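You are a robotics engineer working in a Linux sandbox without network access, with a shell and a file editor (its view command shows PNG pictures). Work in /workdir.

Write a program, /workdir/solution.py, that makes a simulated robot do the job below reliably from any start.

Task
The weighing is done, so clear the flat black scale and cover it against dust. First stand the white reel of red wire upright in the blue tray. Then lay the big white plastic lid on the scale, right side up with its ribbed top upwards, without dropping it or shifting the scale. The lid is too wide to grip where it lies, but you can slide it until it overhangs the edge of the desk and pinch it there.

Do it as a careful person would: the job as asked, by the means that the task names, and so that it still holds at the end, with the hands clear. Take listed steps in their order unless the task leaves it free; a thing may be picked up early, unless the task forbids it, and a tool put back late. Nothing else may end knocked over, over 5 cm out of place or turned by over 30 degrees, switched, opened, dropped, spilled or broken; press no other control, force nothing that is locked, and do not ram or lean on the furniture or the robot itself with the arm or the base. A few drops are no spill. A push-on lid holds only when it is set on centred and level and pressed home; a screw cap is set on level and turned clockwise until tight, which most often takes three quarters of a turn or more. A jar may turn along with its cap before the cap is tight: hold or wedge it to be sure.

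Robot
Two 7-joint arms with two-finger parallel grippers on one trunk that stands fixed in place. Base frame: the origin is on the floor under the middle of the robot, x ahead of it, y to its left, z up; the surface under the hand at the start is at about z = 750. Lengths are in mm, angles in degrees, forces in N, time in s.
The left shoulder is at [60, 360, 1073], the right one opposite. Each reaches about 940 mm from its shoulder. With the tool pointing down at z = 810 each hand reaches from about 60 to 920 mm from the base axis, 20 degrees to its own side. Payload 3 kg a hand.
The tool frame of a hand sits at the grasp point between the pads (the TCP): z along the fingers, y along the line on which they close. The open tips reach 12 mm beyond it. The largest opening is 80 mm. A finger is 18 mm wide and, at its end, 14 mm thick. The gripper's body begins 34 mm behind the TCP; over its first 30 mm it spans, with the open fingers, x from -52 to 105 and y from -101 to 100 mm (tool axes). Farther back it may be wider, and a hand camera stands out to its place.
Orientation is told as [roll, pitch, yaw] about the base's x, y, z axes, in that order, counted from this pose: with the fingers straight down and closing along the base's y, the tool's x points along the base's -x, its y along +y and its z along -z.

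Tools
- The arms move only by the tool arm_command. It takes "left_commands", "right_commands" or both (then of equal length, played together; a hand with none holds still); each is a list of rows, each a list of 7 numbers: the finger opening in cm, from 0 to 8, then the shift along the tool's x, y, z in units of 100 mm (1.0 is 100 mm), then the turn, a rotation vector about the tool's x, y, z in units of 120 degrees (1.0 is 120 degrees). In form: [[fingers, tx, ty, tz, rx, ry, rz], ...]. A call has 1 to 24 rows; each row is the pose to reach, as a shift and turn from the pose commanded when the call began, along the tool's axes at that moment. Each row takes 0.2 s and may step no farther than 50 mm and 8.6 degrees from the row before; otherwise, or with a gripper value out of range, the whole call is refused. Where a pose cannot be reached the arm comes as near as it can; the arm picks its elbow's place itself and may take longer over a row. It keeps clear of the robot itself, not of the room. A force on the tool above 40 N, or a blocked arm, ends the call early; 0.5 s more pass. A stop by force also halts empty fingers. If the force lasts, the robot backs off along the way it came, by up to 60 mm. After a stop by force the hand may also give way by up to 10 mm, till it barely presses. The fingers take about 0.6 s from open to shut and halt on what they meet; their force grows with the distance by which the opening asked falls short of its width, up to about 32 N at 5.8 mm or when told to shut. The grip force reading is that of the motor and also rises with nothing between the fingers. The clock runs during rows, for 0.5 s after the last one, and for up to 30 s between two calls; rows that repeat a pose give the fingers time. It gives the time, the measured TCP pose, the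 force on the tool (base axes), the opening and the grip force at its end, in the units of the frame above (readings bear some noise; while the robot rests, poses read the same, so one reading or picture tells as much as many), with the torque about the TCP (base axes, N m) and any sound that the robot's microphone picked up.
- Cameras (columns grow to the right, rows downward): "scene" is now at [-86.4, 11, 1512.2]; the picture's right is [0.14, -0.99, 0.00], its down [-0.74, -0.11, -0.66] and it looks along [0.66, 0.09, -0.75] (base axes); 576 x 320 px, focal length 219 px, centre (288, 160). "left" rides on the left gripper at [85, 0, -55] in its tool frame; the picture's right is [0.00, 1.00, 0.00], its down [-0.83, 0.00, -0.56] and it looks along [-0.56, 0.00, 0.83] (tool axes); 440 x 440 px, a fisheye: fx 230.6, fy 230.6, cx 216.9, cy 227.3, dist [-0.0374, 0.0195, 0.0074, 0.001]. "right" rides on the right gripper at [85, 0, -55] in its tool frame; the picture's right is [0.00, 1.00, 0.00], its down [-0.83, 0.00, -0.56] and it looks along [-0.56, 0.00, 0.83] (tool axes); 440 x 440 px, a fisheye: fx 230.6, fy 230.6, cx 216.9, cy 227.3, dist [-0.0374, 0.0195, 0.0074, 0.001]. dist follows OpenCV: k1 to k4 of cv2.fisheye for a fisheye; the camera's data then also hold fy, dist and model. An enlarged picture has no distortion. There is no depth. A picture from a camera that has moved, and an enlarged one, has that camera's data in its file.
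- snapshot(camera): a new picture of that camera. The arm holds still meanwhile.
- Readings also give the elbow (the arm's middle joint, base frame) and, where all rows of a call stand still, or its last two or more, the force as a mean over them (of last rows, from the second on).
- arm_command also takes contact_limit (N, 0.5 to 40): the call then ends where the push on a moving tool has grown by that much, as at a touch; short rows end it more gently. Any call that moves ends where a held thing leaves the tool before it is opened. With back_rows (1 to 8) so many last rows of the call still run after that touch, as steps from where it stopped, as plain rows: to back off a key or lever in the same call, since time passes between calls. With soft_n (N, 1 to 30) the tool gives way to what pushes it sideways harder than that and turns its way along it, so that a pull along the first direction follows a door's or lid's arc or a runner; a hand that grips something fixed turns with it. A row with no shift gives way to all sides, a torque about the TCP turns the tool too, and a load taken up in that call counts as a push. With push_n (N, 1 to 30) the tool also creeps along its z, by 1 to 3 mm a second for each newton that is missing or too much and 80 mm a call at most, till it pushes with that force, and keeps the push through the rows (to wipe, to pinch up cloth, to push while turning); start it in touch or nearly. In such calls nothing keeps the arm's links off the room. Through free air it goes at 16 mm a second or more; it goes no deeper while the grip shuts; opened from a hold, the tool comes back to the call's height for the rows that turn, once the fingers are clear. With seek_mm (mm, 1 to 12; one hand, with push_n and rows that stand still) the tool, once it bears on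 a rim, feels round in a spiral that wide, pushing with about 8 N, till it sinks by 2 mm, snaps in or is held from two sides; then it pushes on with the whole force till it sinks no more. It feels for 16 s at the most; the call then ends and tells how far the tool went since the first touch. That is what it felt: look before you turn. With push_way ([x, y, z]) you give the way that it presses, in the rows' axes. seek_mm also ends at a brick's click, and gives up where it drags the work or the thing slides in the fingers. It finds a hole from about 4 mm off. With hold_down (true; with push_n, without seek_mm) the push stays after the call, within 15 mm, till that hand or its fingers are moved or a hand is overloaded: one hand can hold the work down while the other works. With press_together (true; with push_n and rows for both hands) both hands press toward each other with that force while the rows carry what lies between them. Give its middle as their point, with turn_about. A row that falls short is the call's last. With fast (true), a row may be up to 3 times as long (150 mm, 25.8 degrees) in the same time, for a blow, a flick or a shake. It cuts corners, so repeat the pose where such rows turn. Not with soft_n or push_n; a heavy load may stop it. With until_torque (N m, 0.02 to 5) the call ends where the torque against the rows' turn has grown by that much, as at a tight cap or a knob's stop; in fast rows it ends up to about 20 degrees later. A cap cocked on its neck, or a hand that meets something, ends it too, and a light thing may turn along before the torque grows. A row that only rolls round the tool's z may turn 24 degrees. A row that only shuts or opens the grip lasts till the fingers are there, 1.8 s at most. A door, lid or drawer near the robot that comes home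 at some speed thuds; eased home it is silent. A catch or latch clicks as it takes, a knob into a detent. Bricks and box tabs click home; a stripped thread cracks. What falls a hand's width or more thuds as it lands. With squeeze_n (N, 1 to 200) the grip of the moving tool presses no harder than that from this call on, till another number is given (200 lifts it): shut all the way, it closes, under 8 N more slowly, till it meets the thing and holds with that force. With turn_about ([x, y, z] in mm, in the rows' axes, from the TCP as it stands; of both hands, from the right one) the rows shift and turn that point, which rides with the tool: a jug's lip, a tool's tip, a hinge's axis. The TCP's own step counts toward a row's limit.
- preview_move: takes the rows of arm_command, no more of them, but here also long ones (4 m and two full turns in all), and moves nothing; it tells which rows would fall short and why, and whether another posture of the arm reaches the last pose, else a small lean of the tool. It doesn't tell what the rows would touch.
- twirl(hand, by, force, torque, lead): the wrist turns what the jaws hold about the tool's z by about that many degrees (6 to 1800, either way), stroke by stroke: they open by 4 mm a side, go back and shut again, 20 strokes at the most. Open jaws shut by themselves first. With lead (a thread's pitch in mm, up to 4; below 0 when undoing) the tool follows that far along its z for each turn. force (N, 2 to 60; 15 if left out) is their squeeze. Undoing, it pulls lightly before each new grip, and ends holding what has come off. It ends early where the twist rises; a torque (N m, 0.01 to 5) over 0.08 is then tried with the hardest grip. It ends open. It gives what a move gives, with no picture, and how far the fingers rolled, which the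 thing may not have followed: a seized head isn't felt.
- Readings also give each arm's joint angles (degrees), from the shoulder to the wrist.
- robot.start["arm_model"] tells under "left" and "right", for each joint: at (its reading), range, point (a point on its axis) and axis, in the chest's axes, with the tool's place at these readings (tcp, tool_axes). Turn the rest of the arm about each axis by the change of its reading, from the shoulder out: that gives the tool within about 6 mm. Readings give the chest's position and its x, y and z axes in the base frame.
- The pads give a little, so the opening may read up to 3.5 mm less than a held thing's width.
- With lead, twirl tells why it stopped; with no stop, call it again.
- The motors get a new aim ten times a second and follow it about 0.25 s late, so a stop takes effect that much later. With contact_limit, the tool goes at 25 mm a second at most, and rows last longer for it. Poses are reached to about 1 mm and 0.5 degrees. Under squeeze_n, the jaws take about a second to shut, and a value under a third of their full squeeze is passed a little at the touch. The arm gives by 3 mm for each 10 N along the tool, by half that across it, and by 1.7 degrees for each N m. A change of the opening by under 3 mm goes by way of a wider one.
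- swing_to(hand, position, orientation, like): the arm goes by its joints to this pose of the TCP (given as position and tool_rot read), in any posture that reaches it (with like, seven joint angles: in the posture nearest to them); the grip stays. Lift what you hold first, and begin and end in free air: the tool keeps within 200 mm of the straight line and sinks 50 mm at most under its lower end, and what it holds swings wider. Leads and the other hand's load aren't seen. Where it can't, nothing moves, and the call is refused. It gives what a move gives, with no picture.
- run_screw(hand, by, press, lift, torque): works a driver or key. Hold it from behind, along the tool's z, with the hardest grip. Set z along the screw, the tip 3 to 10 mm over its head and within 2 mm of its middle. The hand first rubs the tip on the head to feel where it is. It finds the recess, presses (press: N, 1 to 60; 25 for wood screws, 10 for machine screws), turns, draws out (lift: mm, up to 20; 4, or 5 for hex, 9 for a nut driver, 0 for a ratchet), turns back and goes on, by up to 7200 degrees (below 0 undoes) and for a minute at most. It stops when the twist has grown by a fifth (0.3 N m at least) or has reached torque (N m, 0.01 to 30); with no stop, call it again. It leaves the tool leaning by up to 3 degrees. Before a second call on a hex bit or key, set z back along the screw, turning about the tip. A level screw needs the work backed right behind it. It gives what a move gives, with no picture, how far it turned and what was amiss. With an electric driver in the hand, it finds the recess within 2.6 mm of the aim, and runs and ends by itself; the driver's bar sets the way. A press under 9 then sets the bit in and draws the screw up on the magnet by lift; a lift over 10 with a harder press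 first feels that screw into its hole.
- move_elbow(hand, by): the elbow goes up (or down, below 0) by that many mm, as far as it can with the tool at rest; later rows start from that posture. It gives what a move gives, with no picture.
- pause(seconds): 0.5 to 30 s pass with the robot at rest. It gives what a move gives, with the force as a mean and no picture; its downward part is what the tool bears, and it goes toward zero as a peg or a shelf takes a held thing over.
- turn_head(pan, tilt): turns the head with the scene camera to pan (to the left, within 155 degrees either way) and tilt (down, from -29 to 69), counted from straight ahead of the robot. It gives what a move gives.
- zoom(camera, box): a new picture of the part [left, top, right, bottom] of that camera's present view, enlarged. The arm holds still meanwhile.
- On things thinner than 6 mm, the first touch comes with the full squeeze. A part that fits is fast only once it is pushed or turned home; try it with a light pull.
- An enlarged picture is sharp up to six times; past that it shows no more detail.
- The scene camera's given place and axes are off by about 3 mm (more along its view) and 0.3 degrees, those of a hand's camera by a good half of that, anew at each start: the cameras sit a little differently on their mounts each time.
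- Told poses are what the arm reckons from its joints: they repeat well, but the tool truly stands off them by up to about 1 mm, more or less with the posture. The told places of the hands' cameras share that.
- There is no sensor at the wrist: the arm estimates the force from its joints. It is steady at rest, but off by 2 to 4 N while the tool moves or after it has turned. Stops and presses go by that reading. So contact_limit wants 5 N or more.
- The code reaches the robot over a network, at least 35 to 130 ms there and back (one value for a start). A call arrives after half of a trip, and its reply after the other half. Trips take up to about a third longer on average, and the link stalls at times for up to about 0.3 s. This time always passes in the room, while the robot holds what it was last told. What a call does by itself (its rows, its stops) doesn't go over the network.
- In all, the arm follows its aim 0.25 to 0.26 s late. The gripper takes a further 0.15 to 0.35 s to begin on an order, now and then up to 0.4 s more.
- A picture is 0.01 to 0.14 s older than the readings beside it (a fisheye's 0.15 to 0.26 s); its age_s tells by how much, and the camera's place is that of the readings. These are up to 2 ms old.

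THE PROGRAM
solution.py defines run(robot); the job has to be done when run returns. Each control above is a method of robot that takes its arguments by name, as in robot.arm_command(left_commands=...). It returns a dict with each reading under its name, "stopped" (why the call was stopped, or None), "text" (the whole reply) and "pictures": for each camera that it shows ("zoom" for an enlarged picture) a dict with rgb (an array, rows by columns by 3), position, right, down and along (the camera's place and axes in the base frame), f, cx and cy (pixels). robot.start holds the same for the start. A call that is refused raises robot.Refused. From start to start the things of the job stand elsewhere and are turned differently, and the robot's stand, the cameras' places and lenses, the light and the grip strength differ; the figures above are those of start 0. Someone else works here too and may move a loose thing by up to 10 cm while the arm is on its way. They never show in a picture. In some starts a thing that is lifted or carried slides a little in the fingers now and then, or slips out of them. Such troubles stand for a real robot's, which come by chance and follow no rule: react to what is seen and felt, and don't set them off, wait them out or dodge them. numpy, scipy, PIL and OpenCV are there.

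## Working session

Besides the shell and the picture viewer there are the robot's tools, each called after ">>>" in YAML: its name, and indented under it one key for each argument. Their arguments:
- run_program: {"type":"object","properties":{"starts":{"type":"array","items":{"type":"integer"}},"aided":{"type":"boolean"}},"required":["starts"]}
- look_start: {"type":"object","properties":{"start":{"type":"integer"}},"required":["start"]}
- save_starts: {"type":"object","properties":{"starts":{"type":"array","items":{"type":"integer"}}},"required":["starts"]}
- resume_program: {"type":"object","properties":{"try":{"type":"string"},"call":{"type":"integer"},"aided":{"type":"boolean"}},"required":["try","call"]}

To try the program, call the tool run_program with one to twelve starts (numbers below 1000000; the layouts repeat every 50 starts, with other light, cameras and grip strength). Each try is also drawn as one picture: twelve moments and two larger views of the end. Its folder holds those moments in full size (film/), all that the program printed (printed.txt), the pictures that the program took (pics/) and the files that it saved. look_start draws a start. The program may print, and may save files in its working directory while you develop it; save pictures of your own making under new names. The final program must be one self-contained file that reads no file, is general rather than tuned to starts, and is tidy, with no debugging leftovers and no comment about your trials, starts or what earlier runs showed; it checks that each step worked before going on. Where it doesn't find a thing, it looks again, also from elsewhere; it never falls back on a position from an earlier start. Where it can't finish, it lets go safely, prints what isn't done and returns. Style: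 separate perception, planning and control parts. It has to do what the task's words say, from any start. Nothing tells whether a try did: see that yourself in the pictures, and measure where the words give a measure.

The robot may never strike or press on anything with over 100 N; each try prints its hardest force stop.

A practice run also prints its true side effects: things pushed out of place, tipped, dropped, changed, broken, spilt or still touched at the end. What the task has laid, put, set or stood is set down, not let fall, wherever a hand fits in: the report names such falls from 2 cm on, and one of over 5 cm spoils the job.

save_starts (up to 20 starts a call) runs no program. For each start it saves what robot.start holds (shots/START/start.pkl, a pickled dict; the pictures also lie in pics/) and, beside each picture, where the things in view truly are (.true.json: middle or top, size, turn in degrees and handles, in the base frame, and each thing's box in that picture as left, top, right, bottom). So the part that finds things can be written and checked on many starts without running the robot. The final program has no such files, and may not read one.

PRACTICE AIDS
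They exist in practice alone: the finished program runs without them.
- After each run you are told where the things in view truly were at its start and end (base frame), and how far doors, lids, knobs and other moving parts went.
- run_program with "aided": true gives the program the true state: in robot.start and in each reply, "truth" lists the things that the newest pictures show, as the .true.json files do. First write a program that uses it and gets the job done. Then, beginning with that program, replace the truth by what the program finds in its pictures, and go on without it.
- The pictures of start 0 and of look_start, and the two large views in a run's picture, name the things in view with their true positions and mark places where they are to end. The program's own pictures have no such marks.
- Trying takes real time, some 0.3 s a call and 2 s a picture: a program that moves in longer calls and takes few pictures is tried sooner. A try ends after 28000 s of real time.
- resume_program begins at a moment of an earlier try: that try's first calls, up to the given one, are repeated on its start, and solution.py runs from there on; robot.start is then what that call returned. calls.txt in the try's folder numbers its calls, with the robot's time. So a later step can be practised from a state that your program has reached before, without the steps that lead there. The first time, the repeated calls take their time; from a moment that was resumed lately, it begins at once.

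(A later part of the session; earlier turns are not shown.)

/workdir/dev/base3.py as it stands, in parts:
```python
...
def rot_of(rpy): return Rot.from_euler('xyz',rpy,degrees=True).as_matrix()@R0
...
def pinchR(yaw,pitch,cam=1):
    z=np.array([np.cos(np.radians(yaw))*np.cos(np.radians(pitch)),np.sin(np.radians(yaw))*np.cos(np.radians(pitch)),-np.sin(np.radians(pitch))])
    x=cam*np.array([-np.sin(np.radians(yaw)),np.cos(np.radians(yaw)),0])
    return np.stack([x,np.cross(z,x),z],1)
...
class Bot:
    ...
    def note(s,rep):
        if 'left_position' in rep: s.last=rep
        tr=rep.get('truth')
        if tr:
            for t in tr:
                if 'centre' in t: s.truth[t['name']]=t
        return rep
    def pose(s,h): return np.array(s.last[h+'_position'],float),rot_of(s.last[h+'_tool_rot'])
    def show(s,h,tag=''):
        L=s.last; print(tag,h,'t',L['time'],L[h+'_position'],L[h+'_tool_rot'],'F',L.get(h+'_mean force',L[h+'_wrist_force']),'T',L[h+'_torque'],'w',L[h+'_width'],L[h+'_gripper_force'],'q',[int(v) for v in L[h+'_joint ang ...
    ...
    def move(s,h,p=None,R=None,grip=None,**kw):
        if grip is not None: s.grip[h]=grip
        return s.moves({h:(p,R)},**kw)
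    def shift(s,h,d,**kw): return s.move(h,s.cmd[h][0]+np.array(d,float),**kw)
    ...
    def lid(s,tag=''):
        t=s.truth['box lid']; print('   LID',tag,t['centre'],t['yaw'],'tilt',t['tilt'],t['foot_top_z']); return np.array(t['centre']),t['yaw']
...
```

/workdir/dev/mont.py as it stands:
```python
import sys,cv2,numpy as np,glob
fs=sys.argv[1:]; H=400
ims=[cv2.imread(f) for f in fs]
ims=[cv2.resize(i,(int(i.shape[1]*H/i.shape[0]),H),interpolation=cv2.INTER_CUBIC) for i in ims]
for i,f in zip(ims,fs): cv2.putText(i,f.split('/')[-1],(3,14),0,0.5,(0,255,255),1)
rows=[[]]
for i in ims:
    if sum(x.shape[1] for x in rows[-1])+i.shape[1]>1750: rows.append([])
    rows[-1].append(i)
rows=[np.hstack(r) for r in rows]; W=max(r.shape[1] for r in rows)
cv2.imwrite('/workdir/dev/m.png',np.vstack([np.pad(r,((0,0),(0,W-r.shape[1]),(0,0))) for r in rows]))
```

View /workdir/dev/m.png

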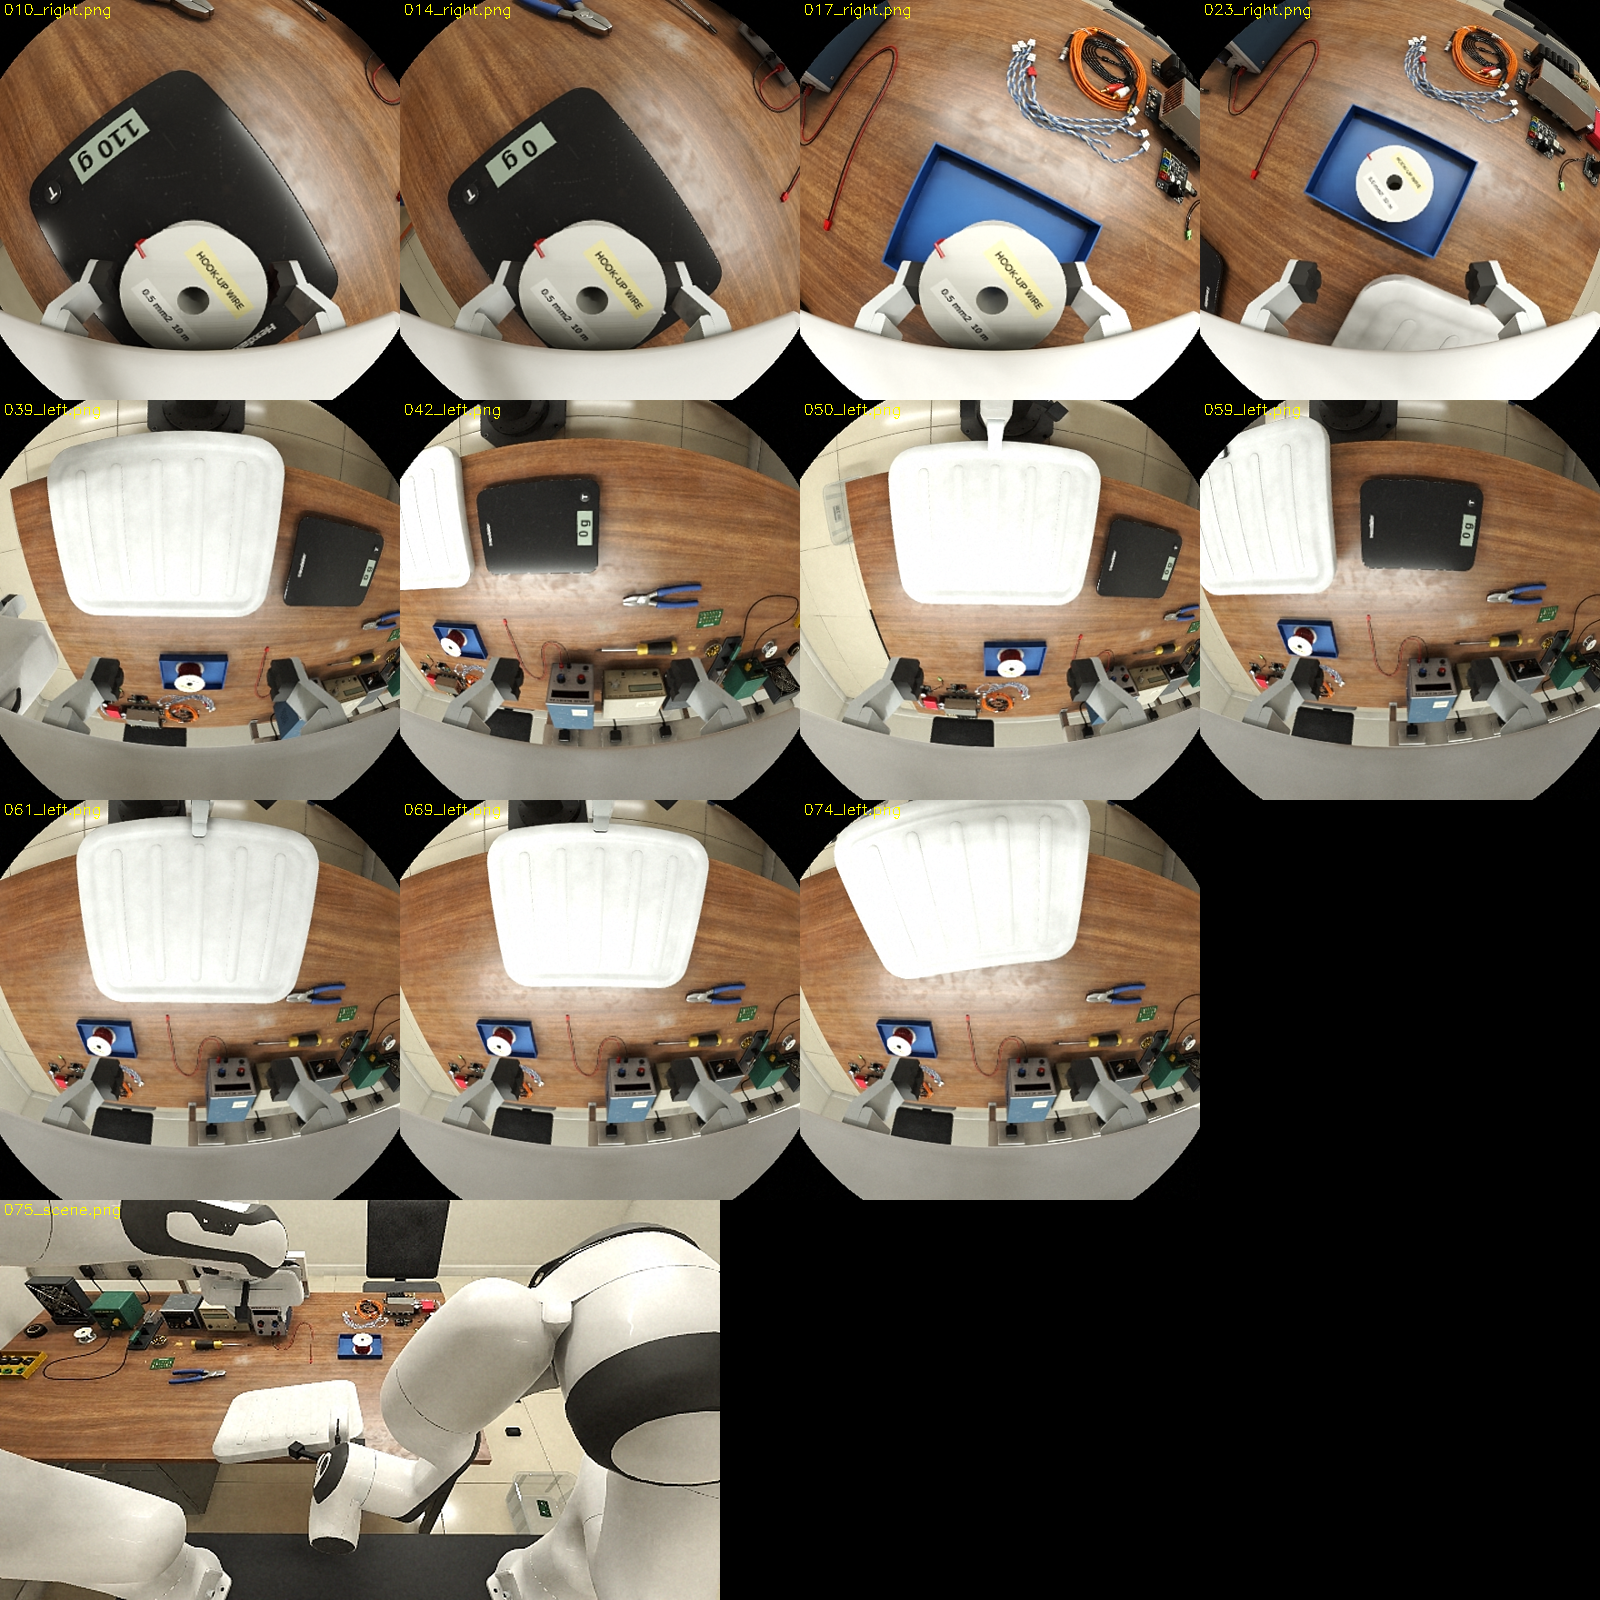

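```bash
cd /workdir; R=runs/014_start19; sed -n 36,52p $R/calls.txt | tr '\n' ';'; cat dev/base3.py > solution.py; cat >> solution.py <<'E'
def pv(b,h,p,R):
    pb,Rb=b.pose(h)
    row=[0.0,*(Rb.T@(np.array(p)-pb)/100),*(np.degrees(Rot.from_matrix(Rb.T@R).as_rotvec())/120)]
    t=b.r.preview_move(**{h+'_commands':[[float(v) for v in row]]})['text']
    if 'every row' in t: return '   ok   '
    m=re.search(r'row 1: (.*?); short by ([\d.]+) mm and ([\d.]+)',t)
    why=m.group(1); k='B' if 'body' in why else 'O' if 'other' in why else 'J' if 'joint' in why else 'S' if 'itself' in why else '?'
    return f"{k}{float(m.group(2)):3.0f}/{float(m.group(3)):2.0f}{'n' if 'no clear' in t else 'y'}"
def run(robot):
    b=Bot(robot); b.show('right'); b.show('left')
    for yaw in (0,8,16):
      for x in (324,336,355,386):
        print('yaw',yaw,'x',x)
        for y in (200,225,250,270):
            print('  y',y,' '.join(pv(b,'right',[x,y,z],pinchR(yaw,pitch,1)) for z,pitch in ((838,0),(838,5),(805,6),(768,11),(768,14))))
E
```

```text
36 68.1 s arm_command;37 69.9 s arm_command;38 72.7 s arm_command;39 72.8 s snapshot;40 74.0 s arm_command;41 75.5 s arm_command;42 77.7 s arm_command;43 79.9 s arm_command;44 81.3 s arm_command;45 83.5 s arm_command;46 83.6 s snapshot;47 87.2 s arm_command;48 87.3 s snapshot;49 88.3 s arm_command;50 89.1 s arm_command;51 89.9 s arm_command;52 90.7 s arm_command;
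```

>>> resume_program:
  try: "runs/014_start19"
  call: 46
  aided: true

```text
start 19: the program ran to its end; ended at 106 s after 240 calls; force stops 1, the hardest at 40 N; side effects: white box lid is still touched; picture: runs/015_start19/film.png
truly, at the start (base frame, mm): red wire reel middle [510.0, 252.0, 791.0], turned -90.0 degrees; blue board tray top [790.0, 0.0, 752.0], turned -90.0 degrees; box lid middle [552.0, -202.0, 762.0], turned -91.0 degrees; parts scale middle [510.0, 270.0, 759.0], turned -180.0 degrees; parts scale tare button middle [455.0, 356.0, 769.0], slid to -0.0 (shut 0.0, open 2.0); pliers middle [643.0, 518.0, 758.0], turned -84.0 degrees; blue board tray middle [790.0, 0.0, 761.0], turned -90.0 degrees; bench supply voltage knob middle [846.0, 296.0, 812.0], turned to 0.0 degrees (shut 0.0, open 270.0); bench supply current limit knob middle [846.0, 345.0, 812.0], turned to 135.0 degrees (shut 0.0, open 270.0); black supply lead middle [837.0, 222.0, 752.0]; red supply lead middle [844.0, 216.0, 752.0]
truly, at the end (base frame, mm): red wire reel middle [782.0, -9.0, 775.0], turned -118.0 degrees; blue board tray top [790.0, 0.0, 752.0], turned -90.0 degrees; box lid middle [465.0, -56.0, 824.0], turned -90.0 degrees; parts scale middle [510.0, 270.0, 759.0], turned 180.0 degrees; parts scale tare button middle [455.0, 356.0, 769.0], slid to -0.0 (shut 0.0, open 2.0); bench supply voltage knob middle [846.0, 296.0, 812.0], turned to 0.0 degrees (shut 0.0, open 270.0); bench supply current limit knob middle [846.0, 345.0, 812.0], turned to 135.0 degrees (shut 0.0, open 270.0)
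truly, parts that move: parts scale tare button slides from 0 (shut) to 2 (open) mm: -0 at the start, -0 to -0 on the way, -0 at the end; bench supply voltage knob turns from 0 (shut) to 270 (open) degrees: 0 at the start, 0 to 0 on the way, 0 at the end; bench supply current limit knob turns from 0 (shut) to 270 (open) degrees: 135 at the start, 135 to 135 on the way, 135 at the end; kit tester function knob turns from 0 (shut) to 270 (open) degrees: 0 at the start, 0 to 0 on the way, 0 at the end
/ 1n B 50/ 1n B 52/ 2n B 51/ 2n
yaw 0 x 336
  y 200    ok       ok       ok       ok       ok   
  y 225 B  3/ 0n    ok    B  3/ 0n B  5/ 0n B  3/ 0n
  y 250 B 27/ 0n B 23/ 0n B 29/ 1n B 30/ 1n B 30/ 1n
  y 270 B 48/ 0n B 44/ 1n B 49/ 1n B 51/ 2n B 49/ 2n
yaw 0 x 355
  y 200    ok       ok       ok       ok       ok   
  y 225    ok       ok       ok       ok       ok   
  y 250 B 25/ 0n B 18/ 0n B 26/ 1n B 28/ 1n B 25/ 1n
  y 270 B 45/ 0n B 40/ 1n B 46/ 1n B 48/ 2n B 46/ 2n
yaw 0 x 386
  y 200    ok       ok       ok       ok       ok   
  y 225    ok       ok       ok       ok       ok   
  y 250 B 13/ 0n    ok    B 14/ 0n B 16/ 1n B  9/ 0n
  y 270 B 36/ 0n B 24/ 0n B 36/ 1n B 38/ 1n B 33/ 1n
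yaw 8 x 324
  y 200    ok       ok       ok       ok       ok   
  y 225    ok       ok       ok       ok       ok   
  y 250    ok       ok       ok       ok       ok   
  y 270 B 18/ 0n B 12/ 0n B 19/ 1n B 21/ 1n B 19/ 1n
yaw 8 x 336
  y 200    ok       ok       ok       ok       ok   
  y 225    ok       ok       ok       ok       ok   
  y 250    ok       ok       ok       ok       ok   
  y 270 B 15/ 0n B  9/ 0n B 15/ 0n B 16/ 1n B 15/ 1n
yaw 8 x 355
  y 200    ok       ok       ok       ok       ok   
  y 225    ok       ok       ok       ok       ok   
  y 250    ok       ok       ok       ok       ok   
  y 270 B  9/ 0n    ok    B 10/ 0n B 10/ 0n B 10/ 1n
yaw 8 x 386
  y 200    ok       ok       ok       ok       ok   
  y 225    ok       ok       ok       ok       ok   
  y 250    ok       ok       ok       ok       ok   
  y 270    ok       ok       ok       ok       ok   
yaw 16 x 324
  y 200    ok       ok       ok       ok       ok   
  y 225    ok       ok       ok       ok       ok   
  y 250    ok       ok       ok       ok       ok   
  y 270    ok       ok       ok       ok       ok   
yaw 16 x 336
  y 200    ok       ok       ok       ok       ok   
  y 225    ok       ok       ok       ok       ok   
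  y 250    ok       ok       ok       ok       ok   
  y 270    ok       ok       ok       ok       ok   
yaw 16 x 355
  y 200    ok       ok       ok       ok       ok   
  y 225    ok       ok       ok       ok       ok   
  y 250    ok       ok       ok       ok       ok   
  y 270    ok       ok       ok       ok       ok   
yaw 16 x 386
  y 200    ok       ok       ok       ok       ok   
  y 225    ok       ok       ok       ok       ok   
  y 250    ok       ok       ok       ok       ok   
  y 270    ok       ok       ok       ok       ok
```

```bash
cd /workdir; cat $(ls -d runs/* | tail -1)/printed.txt | cut -c1-200
```

```text
 right t 83.6 [336.1, -56.9, 838.0] [90.0, -0.1, -90.0] F [-4.3, 1.3, 0.2] T [-0.15, 0.31, -0.2] w 7.8 25.7 q [79, 29, -2, 150, -102, 88, -90] stop None
 left t 83.6 [520.1, 220.8, 1079.4] [0.7, 0.6, 1.1] F [-0.1, -0.1, 1.4] T [0.0, -0.1, 0.17] w 79.6 0.0 q [7, -11, 8, 129, 1, 62, 16] stop None
yaw 0 x 324
  y 200    ok       ok       ok       ok       ok   
  y 225 B  4/ 0n    ok    B  5/ 0n B  6/ 0n B  5/ 0n
  y 250 B 29/ 0n B 25/ 0n B 30/ 1n B 32/ 1n B 31/ 1n
  y 270 B 50/ 0n B 45/ 1n B 50/ 1n B 52/ 2n B 51/ 2n
yaw 0 x 336
  y 200    ok       ok       ok       ok       ok   
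  y 225 B  3/ 0n    ok    B  3/ 0n B  5/ 0n B  3/ 0n
  y 250 B 27/ 0n B 23/ 0n B 29/ 1n B 30/ 1n B 30/ 1n
  y 270 B 48/ 0n B 44/ 1n B 49/ 1n B 51/ 2n B 49/ 2n
yaw 0 x 355
  y 200    ok       ok       ok       ok       ok   
  y 225    ok       ok       ok       ok       ok   
  y 250 B 25/ 0n B 18/ 0n B 26/ 1n B 28/ 1n B 25/ 1n
  y 270 B 45/ 0n B 40/ 1n B 46/ 1n B 48/ 2n B 46/ 2n
yaw 0 x 386
  y 200    ok       ok       ok       ok       ok   
  y 225    ok       ok       ok       ok       ok   
  y 250 B 13/ 0n    ok    B 14/ 0n B 16/ 1n B  9/ 0n
  y 270 B 36/ 0n B 24/ 0n B 36/ 1n B 38/ 1n B 33/ 1n
yaw 8 x 324
  y 200    ok       ok       ok       ok       ok   
  y 225    ok       ok       ok       ok       ok   
  y 250    ok       ok       ok       ok       ok   
  y 270 B 18/ 0n B 12/ 0n B 19/ 1n B 21/ 1n B 19/ 1n
yaw 8 x 336
  y 200    ok       ok       ok       ok       ok   
  y 225    ok       ok       ok       ok       ok   
  y 250    ok       ok       ok       ok       ok   
  y 270 B 15/ 0n B  9/ 0n B 15/ 0n B 16/ 1n B 15/ 1n
yaw 8 x 355
  y 200    ok       ok       ok       ok       ok   
  y 225    ok       ok       ok       ok       ok   
  y 250    ok       ok       ok       ok       ok   
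  y 270 B  9/ 0n    ok    B 10/ 0n B 10/ 0n B 10/ 1n
yaw 8 x 386
  y 200    ok       ok       ok       ok       ok   
  y 225    ok       ok       ok       ok       ok   
  y 250    ok       ok       ok       ok       ok   
  y 270    ok       ok       ok       ok       ok   
yaw 16 x 324
  y 200    ok       ok       ok       ok       ok   
  y 225    ok       ok       ok       ok       ok   
  y 250    ok       ok       ok       ok       ok   
  y 270    ok       ok       ok       ok       ok   
yaw 16 x 336
  y 200    ok       ok       ok       ok       ok   
  y 225    ok       ok       ok       ok       ok   
  y 250    ok       ok       ok       ok       ok   
  y 270    ok       ok       ok       ok       ok   
yaw 16 x 355
  y 200    ok       ok       ok       ok       ok   
  y 225    ok       ok       ok       ok       ok   
  y 250    ok       ok       ok       ok       ok   
  y 270    ok       ok       ok       ok       ok   
yaw 16 x 386
  y 200    ok       ok       ok       ok       ok   
  y 225    ok       ok       ok       ok       ok   
  y 250    ok       ok       ok       ok       ok   
  y 270    ok       ok       ok       ok       ok   
```

```bash
cd /workdir; R=runs/014_start19; sed -n 28,36p $R/calls.txt | tr '\n' ';'; cat dev/base3.py > solution.py; cat >> solution.py <<'E'
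def run(robot):
    b=Bot(robot); s=np.array([510,270,759.]); xe=350; hx,hy=150,180
    c,yaw=b.lid()
    psi=np.degrees(np.arcsin(max(0,s[1]-205)/350)); off=130*np.tan(np.radians(psi))
    ex=c[0]-hx; xl=max(322,ex-20); P=pinchR(psi,11)
    b.move('right',[xl,c[1]+hy+40,880],P,grip=70); b.show('right')
    b.move('right',[xl,c[1]+hy+40,766],P,step=20); b.show('right')
    b.move('right',[xl,c[1]-off,766],P,step=20); b.show('right'); b.lid()
    b.move('right',[ex+21,c[1]-off,768],P,step=10,hold=1); b.show('right'); b.lid()
    b.move('right',grip=0,hold=3,squeeze_n=7); b.show('right'); b.lid()
    b.move('right',grip=0,hold=3,squeeze_n=200); b.show('right'); b.lid()
    p0=b.cmd['right'][0]
    b.move('right',p0+[0,0,45],pinchR(psi,5),step=8); b.show('right'); b.lid()
    b.move('right',p0+[0,0,62],pinchR(psi,1),step=8,hold=1); b.show('right'); b.lid()
    b.move('left',[s[0]+10,s[1]-50,1080]); b.note(robot.snapshot(camera='left'))
    ty=s[1]-off
    b.move('right',[xe+5,ty,p0[2]+62],step=20,hold=1); b.show('right'); b.lid(); b.note(robot.snapshot(camera='left'))
    for x,z,pitch in ((5,815,4),(0,800,7),(-8,785,9),(-14,774,11),(-14,770,11)):
        b.move('right',[xe+x,ty,z],pinchR(psi,pitch),step=4,turn=1,hold=1); b.show('right'); b.lid()
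    b.note(robot.snapshot(camera='left'))
    b.move('right',grip=70,hold=4); b.show('right'); b.lid(); b.note(robot.snapshot(camera='left'))
    xl=max(322,xe-14-40)
    b.move('right',[xl,ty,766],step=10); b.show('right'); b.lid()
    b.move('right',[xl,s[1]-hy-40,766],step=20); b.show('right'); b.lid()
    b.move('right',[xl,s[1]-hy-60,880],pinchR(0,15),step=30); b.show('right'); c,_=b.lid()
    b.move('right',[330,-130,860],pinchR(0,15),step=30); b.show('right')
    b.note(robot.snapshot(camera='left')); b.note(robot.snapshot(camera='scene'))
    D=rot_of([0,0,0])
    b.move('left',[c[0]-hx-25,c[1],900],D); b.show('left')
    b.move('left',[c[0]-hx-25,c[1],770],D,step=20); b.show('left')
    b.move('left',[s[0]-hx-9,c[1],770],D,step=4,hold=2); b.show('left'); b.lid()
    b.shift('left',[-12,0,0]); b.shift('left',[0,0,100]);  b.lid()
    b.move('left',[s[0]+10,s[1],1080]); b.note(robot.snapshot(camera='left')); b.note(robot.snapshot(camera='scene')); b.lid()
E
```

```text
28 53.6 s arm_command;29 55.7 s arm_command;30 57.3 s arm_command;31 57.4 s snapshot;32 60.0 s arm_command;33 60.1 s snapshot;34 63.9 s swing_to;35 66.7 s arm_command;36 68.1 s arm_command;
```

>>> resume_program:
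  try: "runs/014_start19"
  call: 35
  aided: true

```text
start 19: the program ran to its end; ended at 126 s after 35 calls; force stops 2, the hardest at 40 N; side effects: none; picture: runs/016_start19/film.png
truly, at the start (base frame, mm): red wire reel middle [510.0, 252.0, 791.0], turned -90.0 degrees; blue board tray top [790.0, 0.0, 752.0], turned -90.0 degrees; box lid middle [552.0, -202.0, 762.0], turned -91.0 degrees; parts scale middle [510.0, 270.0, 759.0], turned -180.0 degrees; parts scale tare button middle [455.0, 356.0, 769.0], slid to -0.0 (shut 0.0, open 2.0); pliers middle [643.0, 518.0, 758.0], turned -84.0 degrees; blue board tray middle [790.0, 0.0, 761.0], turned -90.0 degrees; bench supply voltage knob middle [846.0, 296.0, 812.0], turned to 0.0 degrees (shut 0.0, open 270.0); bench supply current limit knob middle [846.0, 345.0, 812.0], turned to 135.0 degrees (shut 0.0, open 270.0); black supply lead middle [837.0, 222.0, 752.0]; red supply lead middle [844.0, 216.0, 752.0]
truly, at the end (base frame, mm): red wire reel middle [782.0, -9.0, 775.0], turned -118.0 degrees; blue board tray top [790.0, 0.0, 752.0], turned -90.0 degrees; box lid middle [455.0, 274.0, 765.0], turned -89.0 degrees; supply lead plug middle [720.0, 165.0, 753.0], turned -90.0 degrees; bench supply voltage knob middle [846.0, 296.0, 812.0], turned to 0.0 degrees (shut 0.0, open 270.0); bench supply current limit knob middle [846.0, 345.0, 812.0], turned to 135.0 degrees (shut 0.0, open 270.0); pliers middle [643.0, 518.0, 758.0], turned -84.0 degrees
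truly, parts that move: parts scale tare button slides from 0 (shut) to 2 (open) mm: -0 at the start, -0 to 1.9 on the way, 0.8 at the end; bench supply voltage knob turns from 0 (shut) to 270 (open) degrees: 0 at the start, 0 to 0 on the way, 0 at the end; bench supply current limit knob turns from 0 (shut) to 270 (open) degrees: 135 at the start, 135 to 135 on the way, 135 at the end; kit tester function knob turns from 0 (shut) to 270 (open) degrees: 0 at the start, 0 to 0 on the way, 0 at the end
7] [80.6, -0.2, -79.6] F [-3.3, -1.4, 5.7] T [-0.15, -0.58, -0.03] w 11.6 26.2 q [77, 53, 3, 101, -106, 74, -115] stop None
   LID  [461.0, 275.0, 766.0] -88.0 tilt 1 [751.0, 781.0]
 right t 98.9 [335.6, 245.5, 770.9] [80.7, -0.2, -79.6] F [-3.5, -0.1, 7.4] T [-0.06, -0.52, -0.07] w 11.8 26.1 q [77, 53, 3, 101, -106, 74, -115] stop None heard: click
   LID  [461.0, 275.0, 764.0] -88.0 tilt 0 [752.0, 777.0]
 right t 102.4 [335.3, 245.1, 770.7] [81.2, -0.3, -80.0] F [-3.38, -0.22, 2.82] T [-0.24, 0.05, 0.03] w 70.3 0.1 q [77, 53, 2, 100, -105, 75, -115] stop None
   LID  [461.0, 276.0, 765.0] -87.0 tilt 0 [751.0, 778.0]
 right t 103.5 [321.3, 244.7, 765.6] [79.0, 0.1, -79.5] F [-3.9, 1.1, 0.0] T [-0.02, -0.16, -0.26] w 70.3 0.0 q [77, 53, 3, 101, -105, 74, -115] stop None
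   LID  [461.0, 276.0, 765.0] -87.0 tilt 0 [751.0, 778.0]
 right t 106.1 [321.3, 49.8, 766.1] [78.7, 0.2, -79.4] F [-3.6, 1.2, 1.2] T [-0.06, -0.1, -0.43] w 70.3 0.1 q [77, 38, 0, 136, -112, 77, -94] stop None
   LID  [461.0, 276.0, 765.0] -87.0 tilt 0 [751.0, 778.0]
 right t 107.5 [321.4, 29.7, 880.2] [74.8, 0.1, -89.9] F [-3.2, 1.4, 1.5] T [-0.22, -0.08, -0.37] w 70.3 0.0 q [74, 16, 2, 144, -97, 72, -109] stop None
   LID  [461.0, 276.0, 765.0] -87.0 tilt 0 [751.0, 778.0]
 right t 109.3 [329.7, -130.3, 860.4] [74.9, 0.2, -89.9] F [-4.2, 0.7, 0.9] T [-0.24, -0.24, -0.11] w 70.3 0.0 q [68, 8, -1, 167, -111, 72, -94] stop None
 left t 113.1 [298.0, 273.1, 907.8] [0.0, 0.2, 0.2] F [0.5, 1.2, 1.5] T [-0.15, 0.18, -0.06] w 79.6 0.1 q [-37, -98, 80, 173, 81, 99, -30] stop None left hand out of reach, approached as far as the arm can: row 8 (row 8: joint 2, 4 at its end (1 is at the shoulder); short by 15.0 mm and 0.0 degrees)
 left t 113.9 [299.3, 272.9, 898.6] [-0.1, 0.3, 0.2] F [-0.8, 0.5, 1.3] T [-0.22, -0.13, 0.12] w 79.6 0.0 q [-36, -98, 83, 173, 84, 99, -30] stop None left hand out of reach, approached as far as the arm can: row 1 (row 1: joint 2, 4 at its end (1 is at the shoulder); short by 11.0 mm and 0.0 degrees)
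 left t 122.1 [347.1, 276.2, 784.2] [-1.8, 0.7, -0.8] F [0.5, 0.4, 5.2] T [-0.3, 0.31, 0.08] w 79.6 0.5 q [-55, -78, 106, 163, 103, 76, -40] stop stopped in row 11 (left hand): the force on the tool passed its limit at 40 N (the readings are from after the stop); the commanded pose is now the measured one
   LID  [464.0, 277.0, 764.0] -87.0 tilt 1 [749.0, 780.0]
   LID  [455.0, 274.0, 765.0] -89.0 tilt 1 [751.0, 778.0]
   LID  [455.0, 274.0, 765.0] -89.0 tilt 1 [751.0, 778.0]
```

```bash
cd /workdir; R=$(ls -d runs/* | tail -1); echo $R; head -32 $R/printed.txt | cut -c1-230 | sed 's/ q \[[^]]*\]//';  python3 dev/mont.py $(ls $R/pics/*.png | tail -6)
```

```text
runs/016_start19
   LID  [466.0, -57.0, 762.0] -90.0 tilt 0 [750.0, 773.0]
 right t 68.1 [321.9, 162.9, 879.8] [79.1, -0.2, -79.8] F [-1.1, 0.6, 2.2] T [-0.14, -0.16, -0.13] w 70.1 0.1 stop None
 right t 69.9 [321.6, 163.0, 765.9] [79.1, -0.1, -79.6] F [-3.1, -1.4, 2.4] T [-0.27, -0.07, 0.06] w 70.1 0.1 stop None
 right t 73.0 [320.8, -81.6, 766.6] [79.0, 0.0, -79.4] F [-4.0, 0.5, 0.8] T [-0.34, -0.11, -0.45] w 70.1 0.1 stop None
   LID  [466.0, -57.0, 762.0] -90.0 tilt 0 [750.0, 773.0]
 right t 74.2 [336.1, -81.7, 768.1] [79.0, -0.1, -79.5] F [-2.4, -0.7, 0.6] T [-0.22, -0.44, -0.25] w 70.1 0.1 stop None
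   LID  [466.0, -57.0, 762.0] -90.0 tilt 0 [750.0, 773.0]
 right t 79.6 [336.1, -81.7, 767.7] [79.1, -0.1, -79.5] F [-2.27, -0.92, -0.09] T [-0.19, -0.58, -0.23] w 15.6 5.2 stop None
   LID  [466.0, -57.0, 762.0] -90.0 tilt 0 [750.0, 775.0]
 right t 81.0 [336.4, -81.7, 768.0] [79.5, 0.0, -79.5] F [-2.21, 0.69, 1.04] T [-0.13, -0.72, -0.32] w 15.0 26.0 stop None
   LID  [467.0, -57.0, 763.0] -90.0 tilt 0 [750.0, 775.0]
 right t 83.3 [336.3, -82.5, 812.8] [84.8, 0.0, -79.3] F [-4.2, 0.4, -0.4] T [-0.25, -0.21, -0.46] w 8.9 26.2 stop None
   LID  [463.0, -54.0, 785.0] -89.0 tilt 9 [750.0, 820.0]
 right t 84.7 [336.0, -81.6, 829.5] [88.7, -0.1, -79.2] F [-2.6, 0.9, 1.5] T [-0.23, 0.43, -0.39] w 8.7 25.8 stop None
   LID  [464.0, -52.0, 808.0] -88.0 tilt 6 [779.0, 837.0]
 right t 91.2 [354.3, 245.0, 829.7] [88.7, -0.1, -79.2] F [-3.2, 0.5, -1.2] T [-0.11, 0.17, -0.39] w 8.6 26.4 stop None
   LID  [482.0, 275.0, 807.0] -88.0 tilt 6 [779.0, 836.0]
 right t 92.9 [354.2, 245.1, 814.6] [86.1, 0.0, -79.3] F [-3.9, 0.9, -0.6] T [-0.17, 0.44, -0.14] w 8.6 26.3 stop None
   LID  [481.0, 275.0, 786.0] -88.0 tilt 9 [752.0, 821.0]
 right t 94.5 [349.5, 245.8, 800.5] [84.5, 0.1, -79.6] F [-2.6, 1.1, 3.8] T [-0.17, -0.68, -0.24] w 9.3 25.8 stop None
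   LID  [476.0, 275.0, 778.0] -88.0 tilt 6 [750.0, 807.0]
 right t 96.3 [341.7, 244.9, 785.3] [83.0, 0.0, -79.5] F [-3.3, 1.2, 3.9] T [-0.23, -0.97, -0.1] w 10.5 25.9 stop None
   LID  [468.0, 275.0, 771.0] -88.0 tilt 3 [750.0, 792.0]
 right t 97.9 [335.4, 245.4, 774.7] [80.6, -0.2, -79.6] F [-3.3, -1.4, 5.7] T [-0.15, -0.58, -0.03] w 11.6 26.2 stop None
   LID  [461.0, 275.0, 766.0] -88.0 tilt 1 [751.0, 781.0]
 right t 98.9 [335.6, 245.5, 770.9] [80.7, -0.2, -79.6] F [-3.5, -0.1, 7.4] T [-0.06, -0.52, -0.07] w 11.8 26.1 stop None heard: click
   LID  [461.0, 275.0, 764.0] -88.0 tilt 0 [752.0, 777.0]
 right t 102.4 [335.3, 245.1, 770.7] [81.2, -0.3, -80.0] F [-3.38, -0.22, 2.82] T [-0.24, 0.05, 0.03] w 70.3 0.1 stop None
   LID  [461.0, 276.0, 765.0] -87.0 tilt 0 [751.0, 778.0]
 right t 103.5 [321.3, 244.7, 765.6] [79.0, 0.1, -79.5] F [-3.9, 1.1, 0.0] T [-0.02, -0.16, -0.26] w 70.3 0.0 stop None
   LID  [461.0, 276.0, 765.0] -87.0 tilt 0 [751.0, 778.0]
 right t 106.1 [321.3, 49.8, 766.1] [78.7, 0.2, -79.4] F [-3.6, 1.2, 1.2] T [-0.06, -0.1, -0.43] w 70.3 0.1 stop None
```

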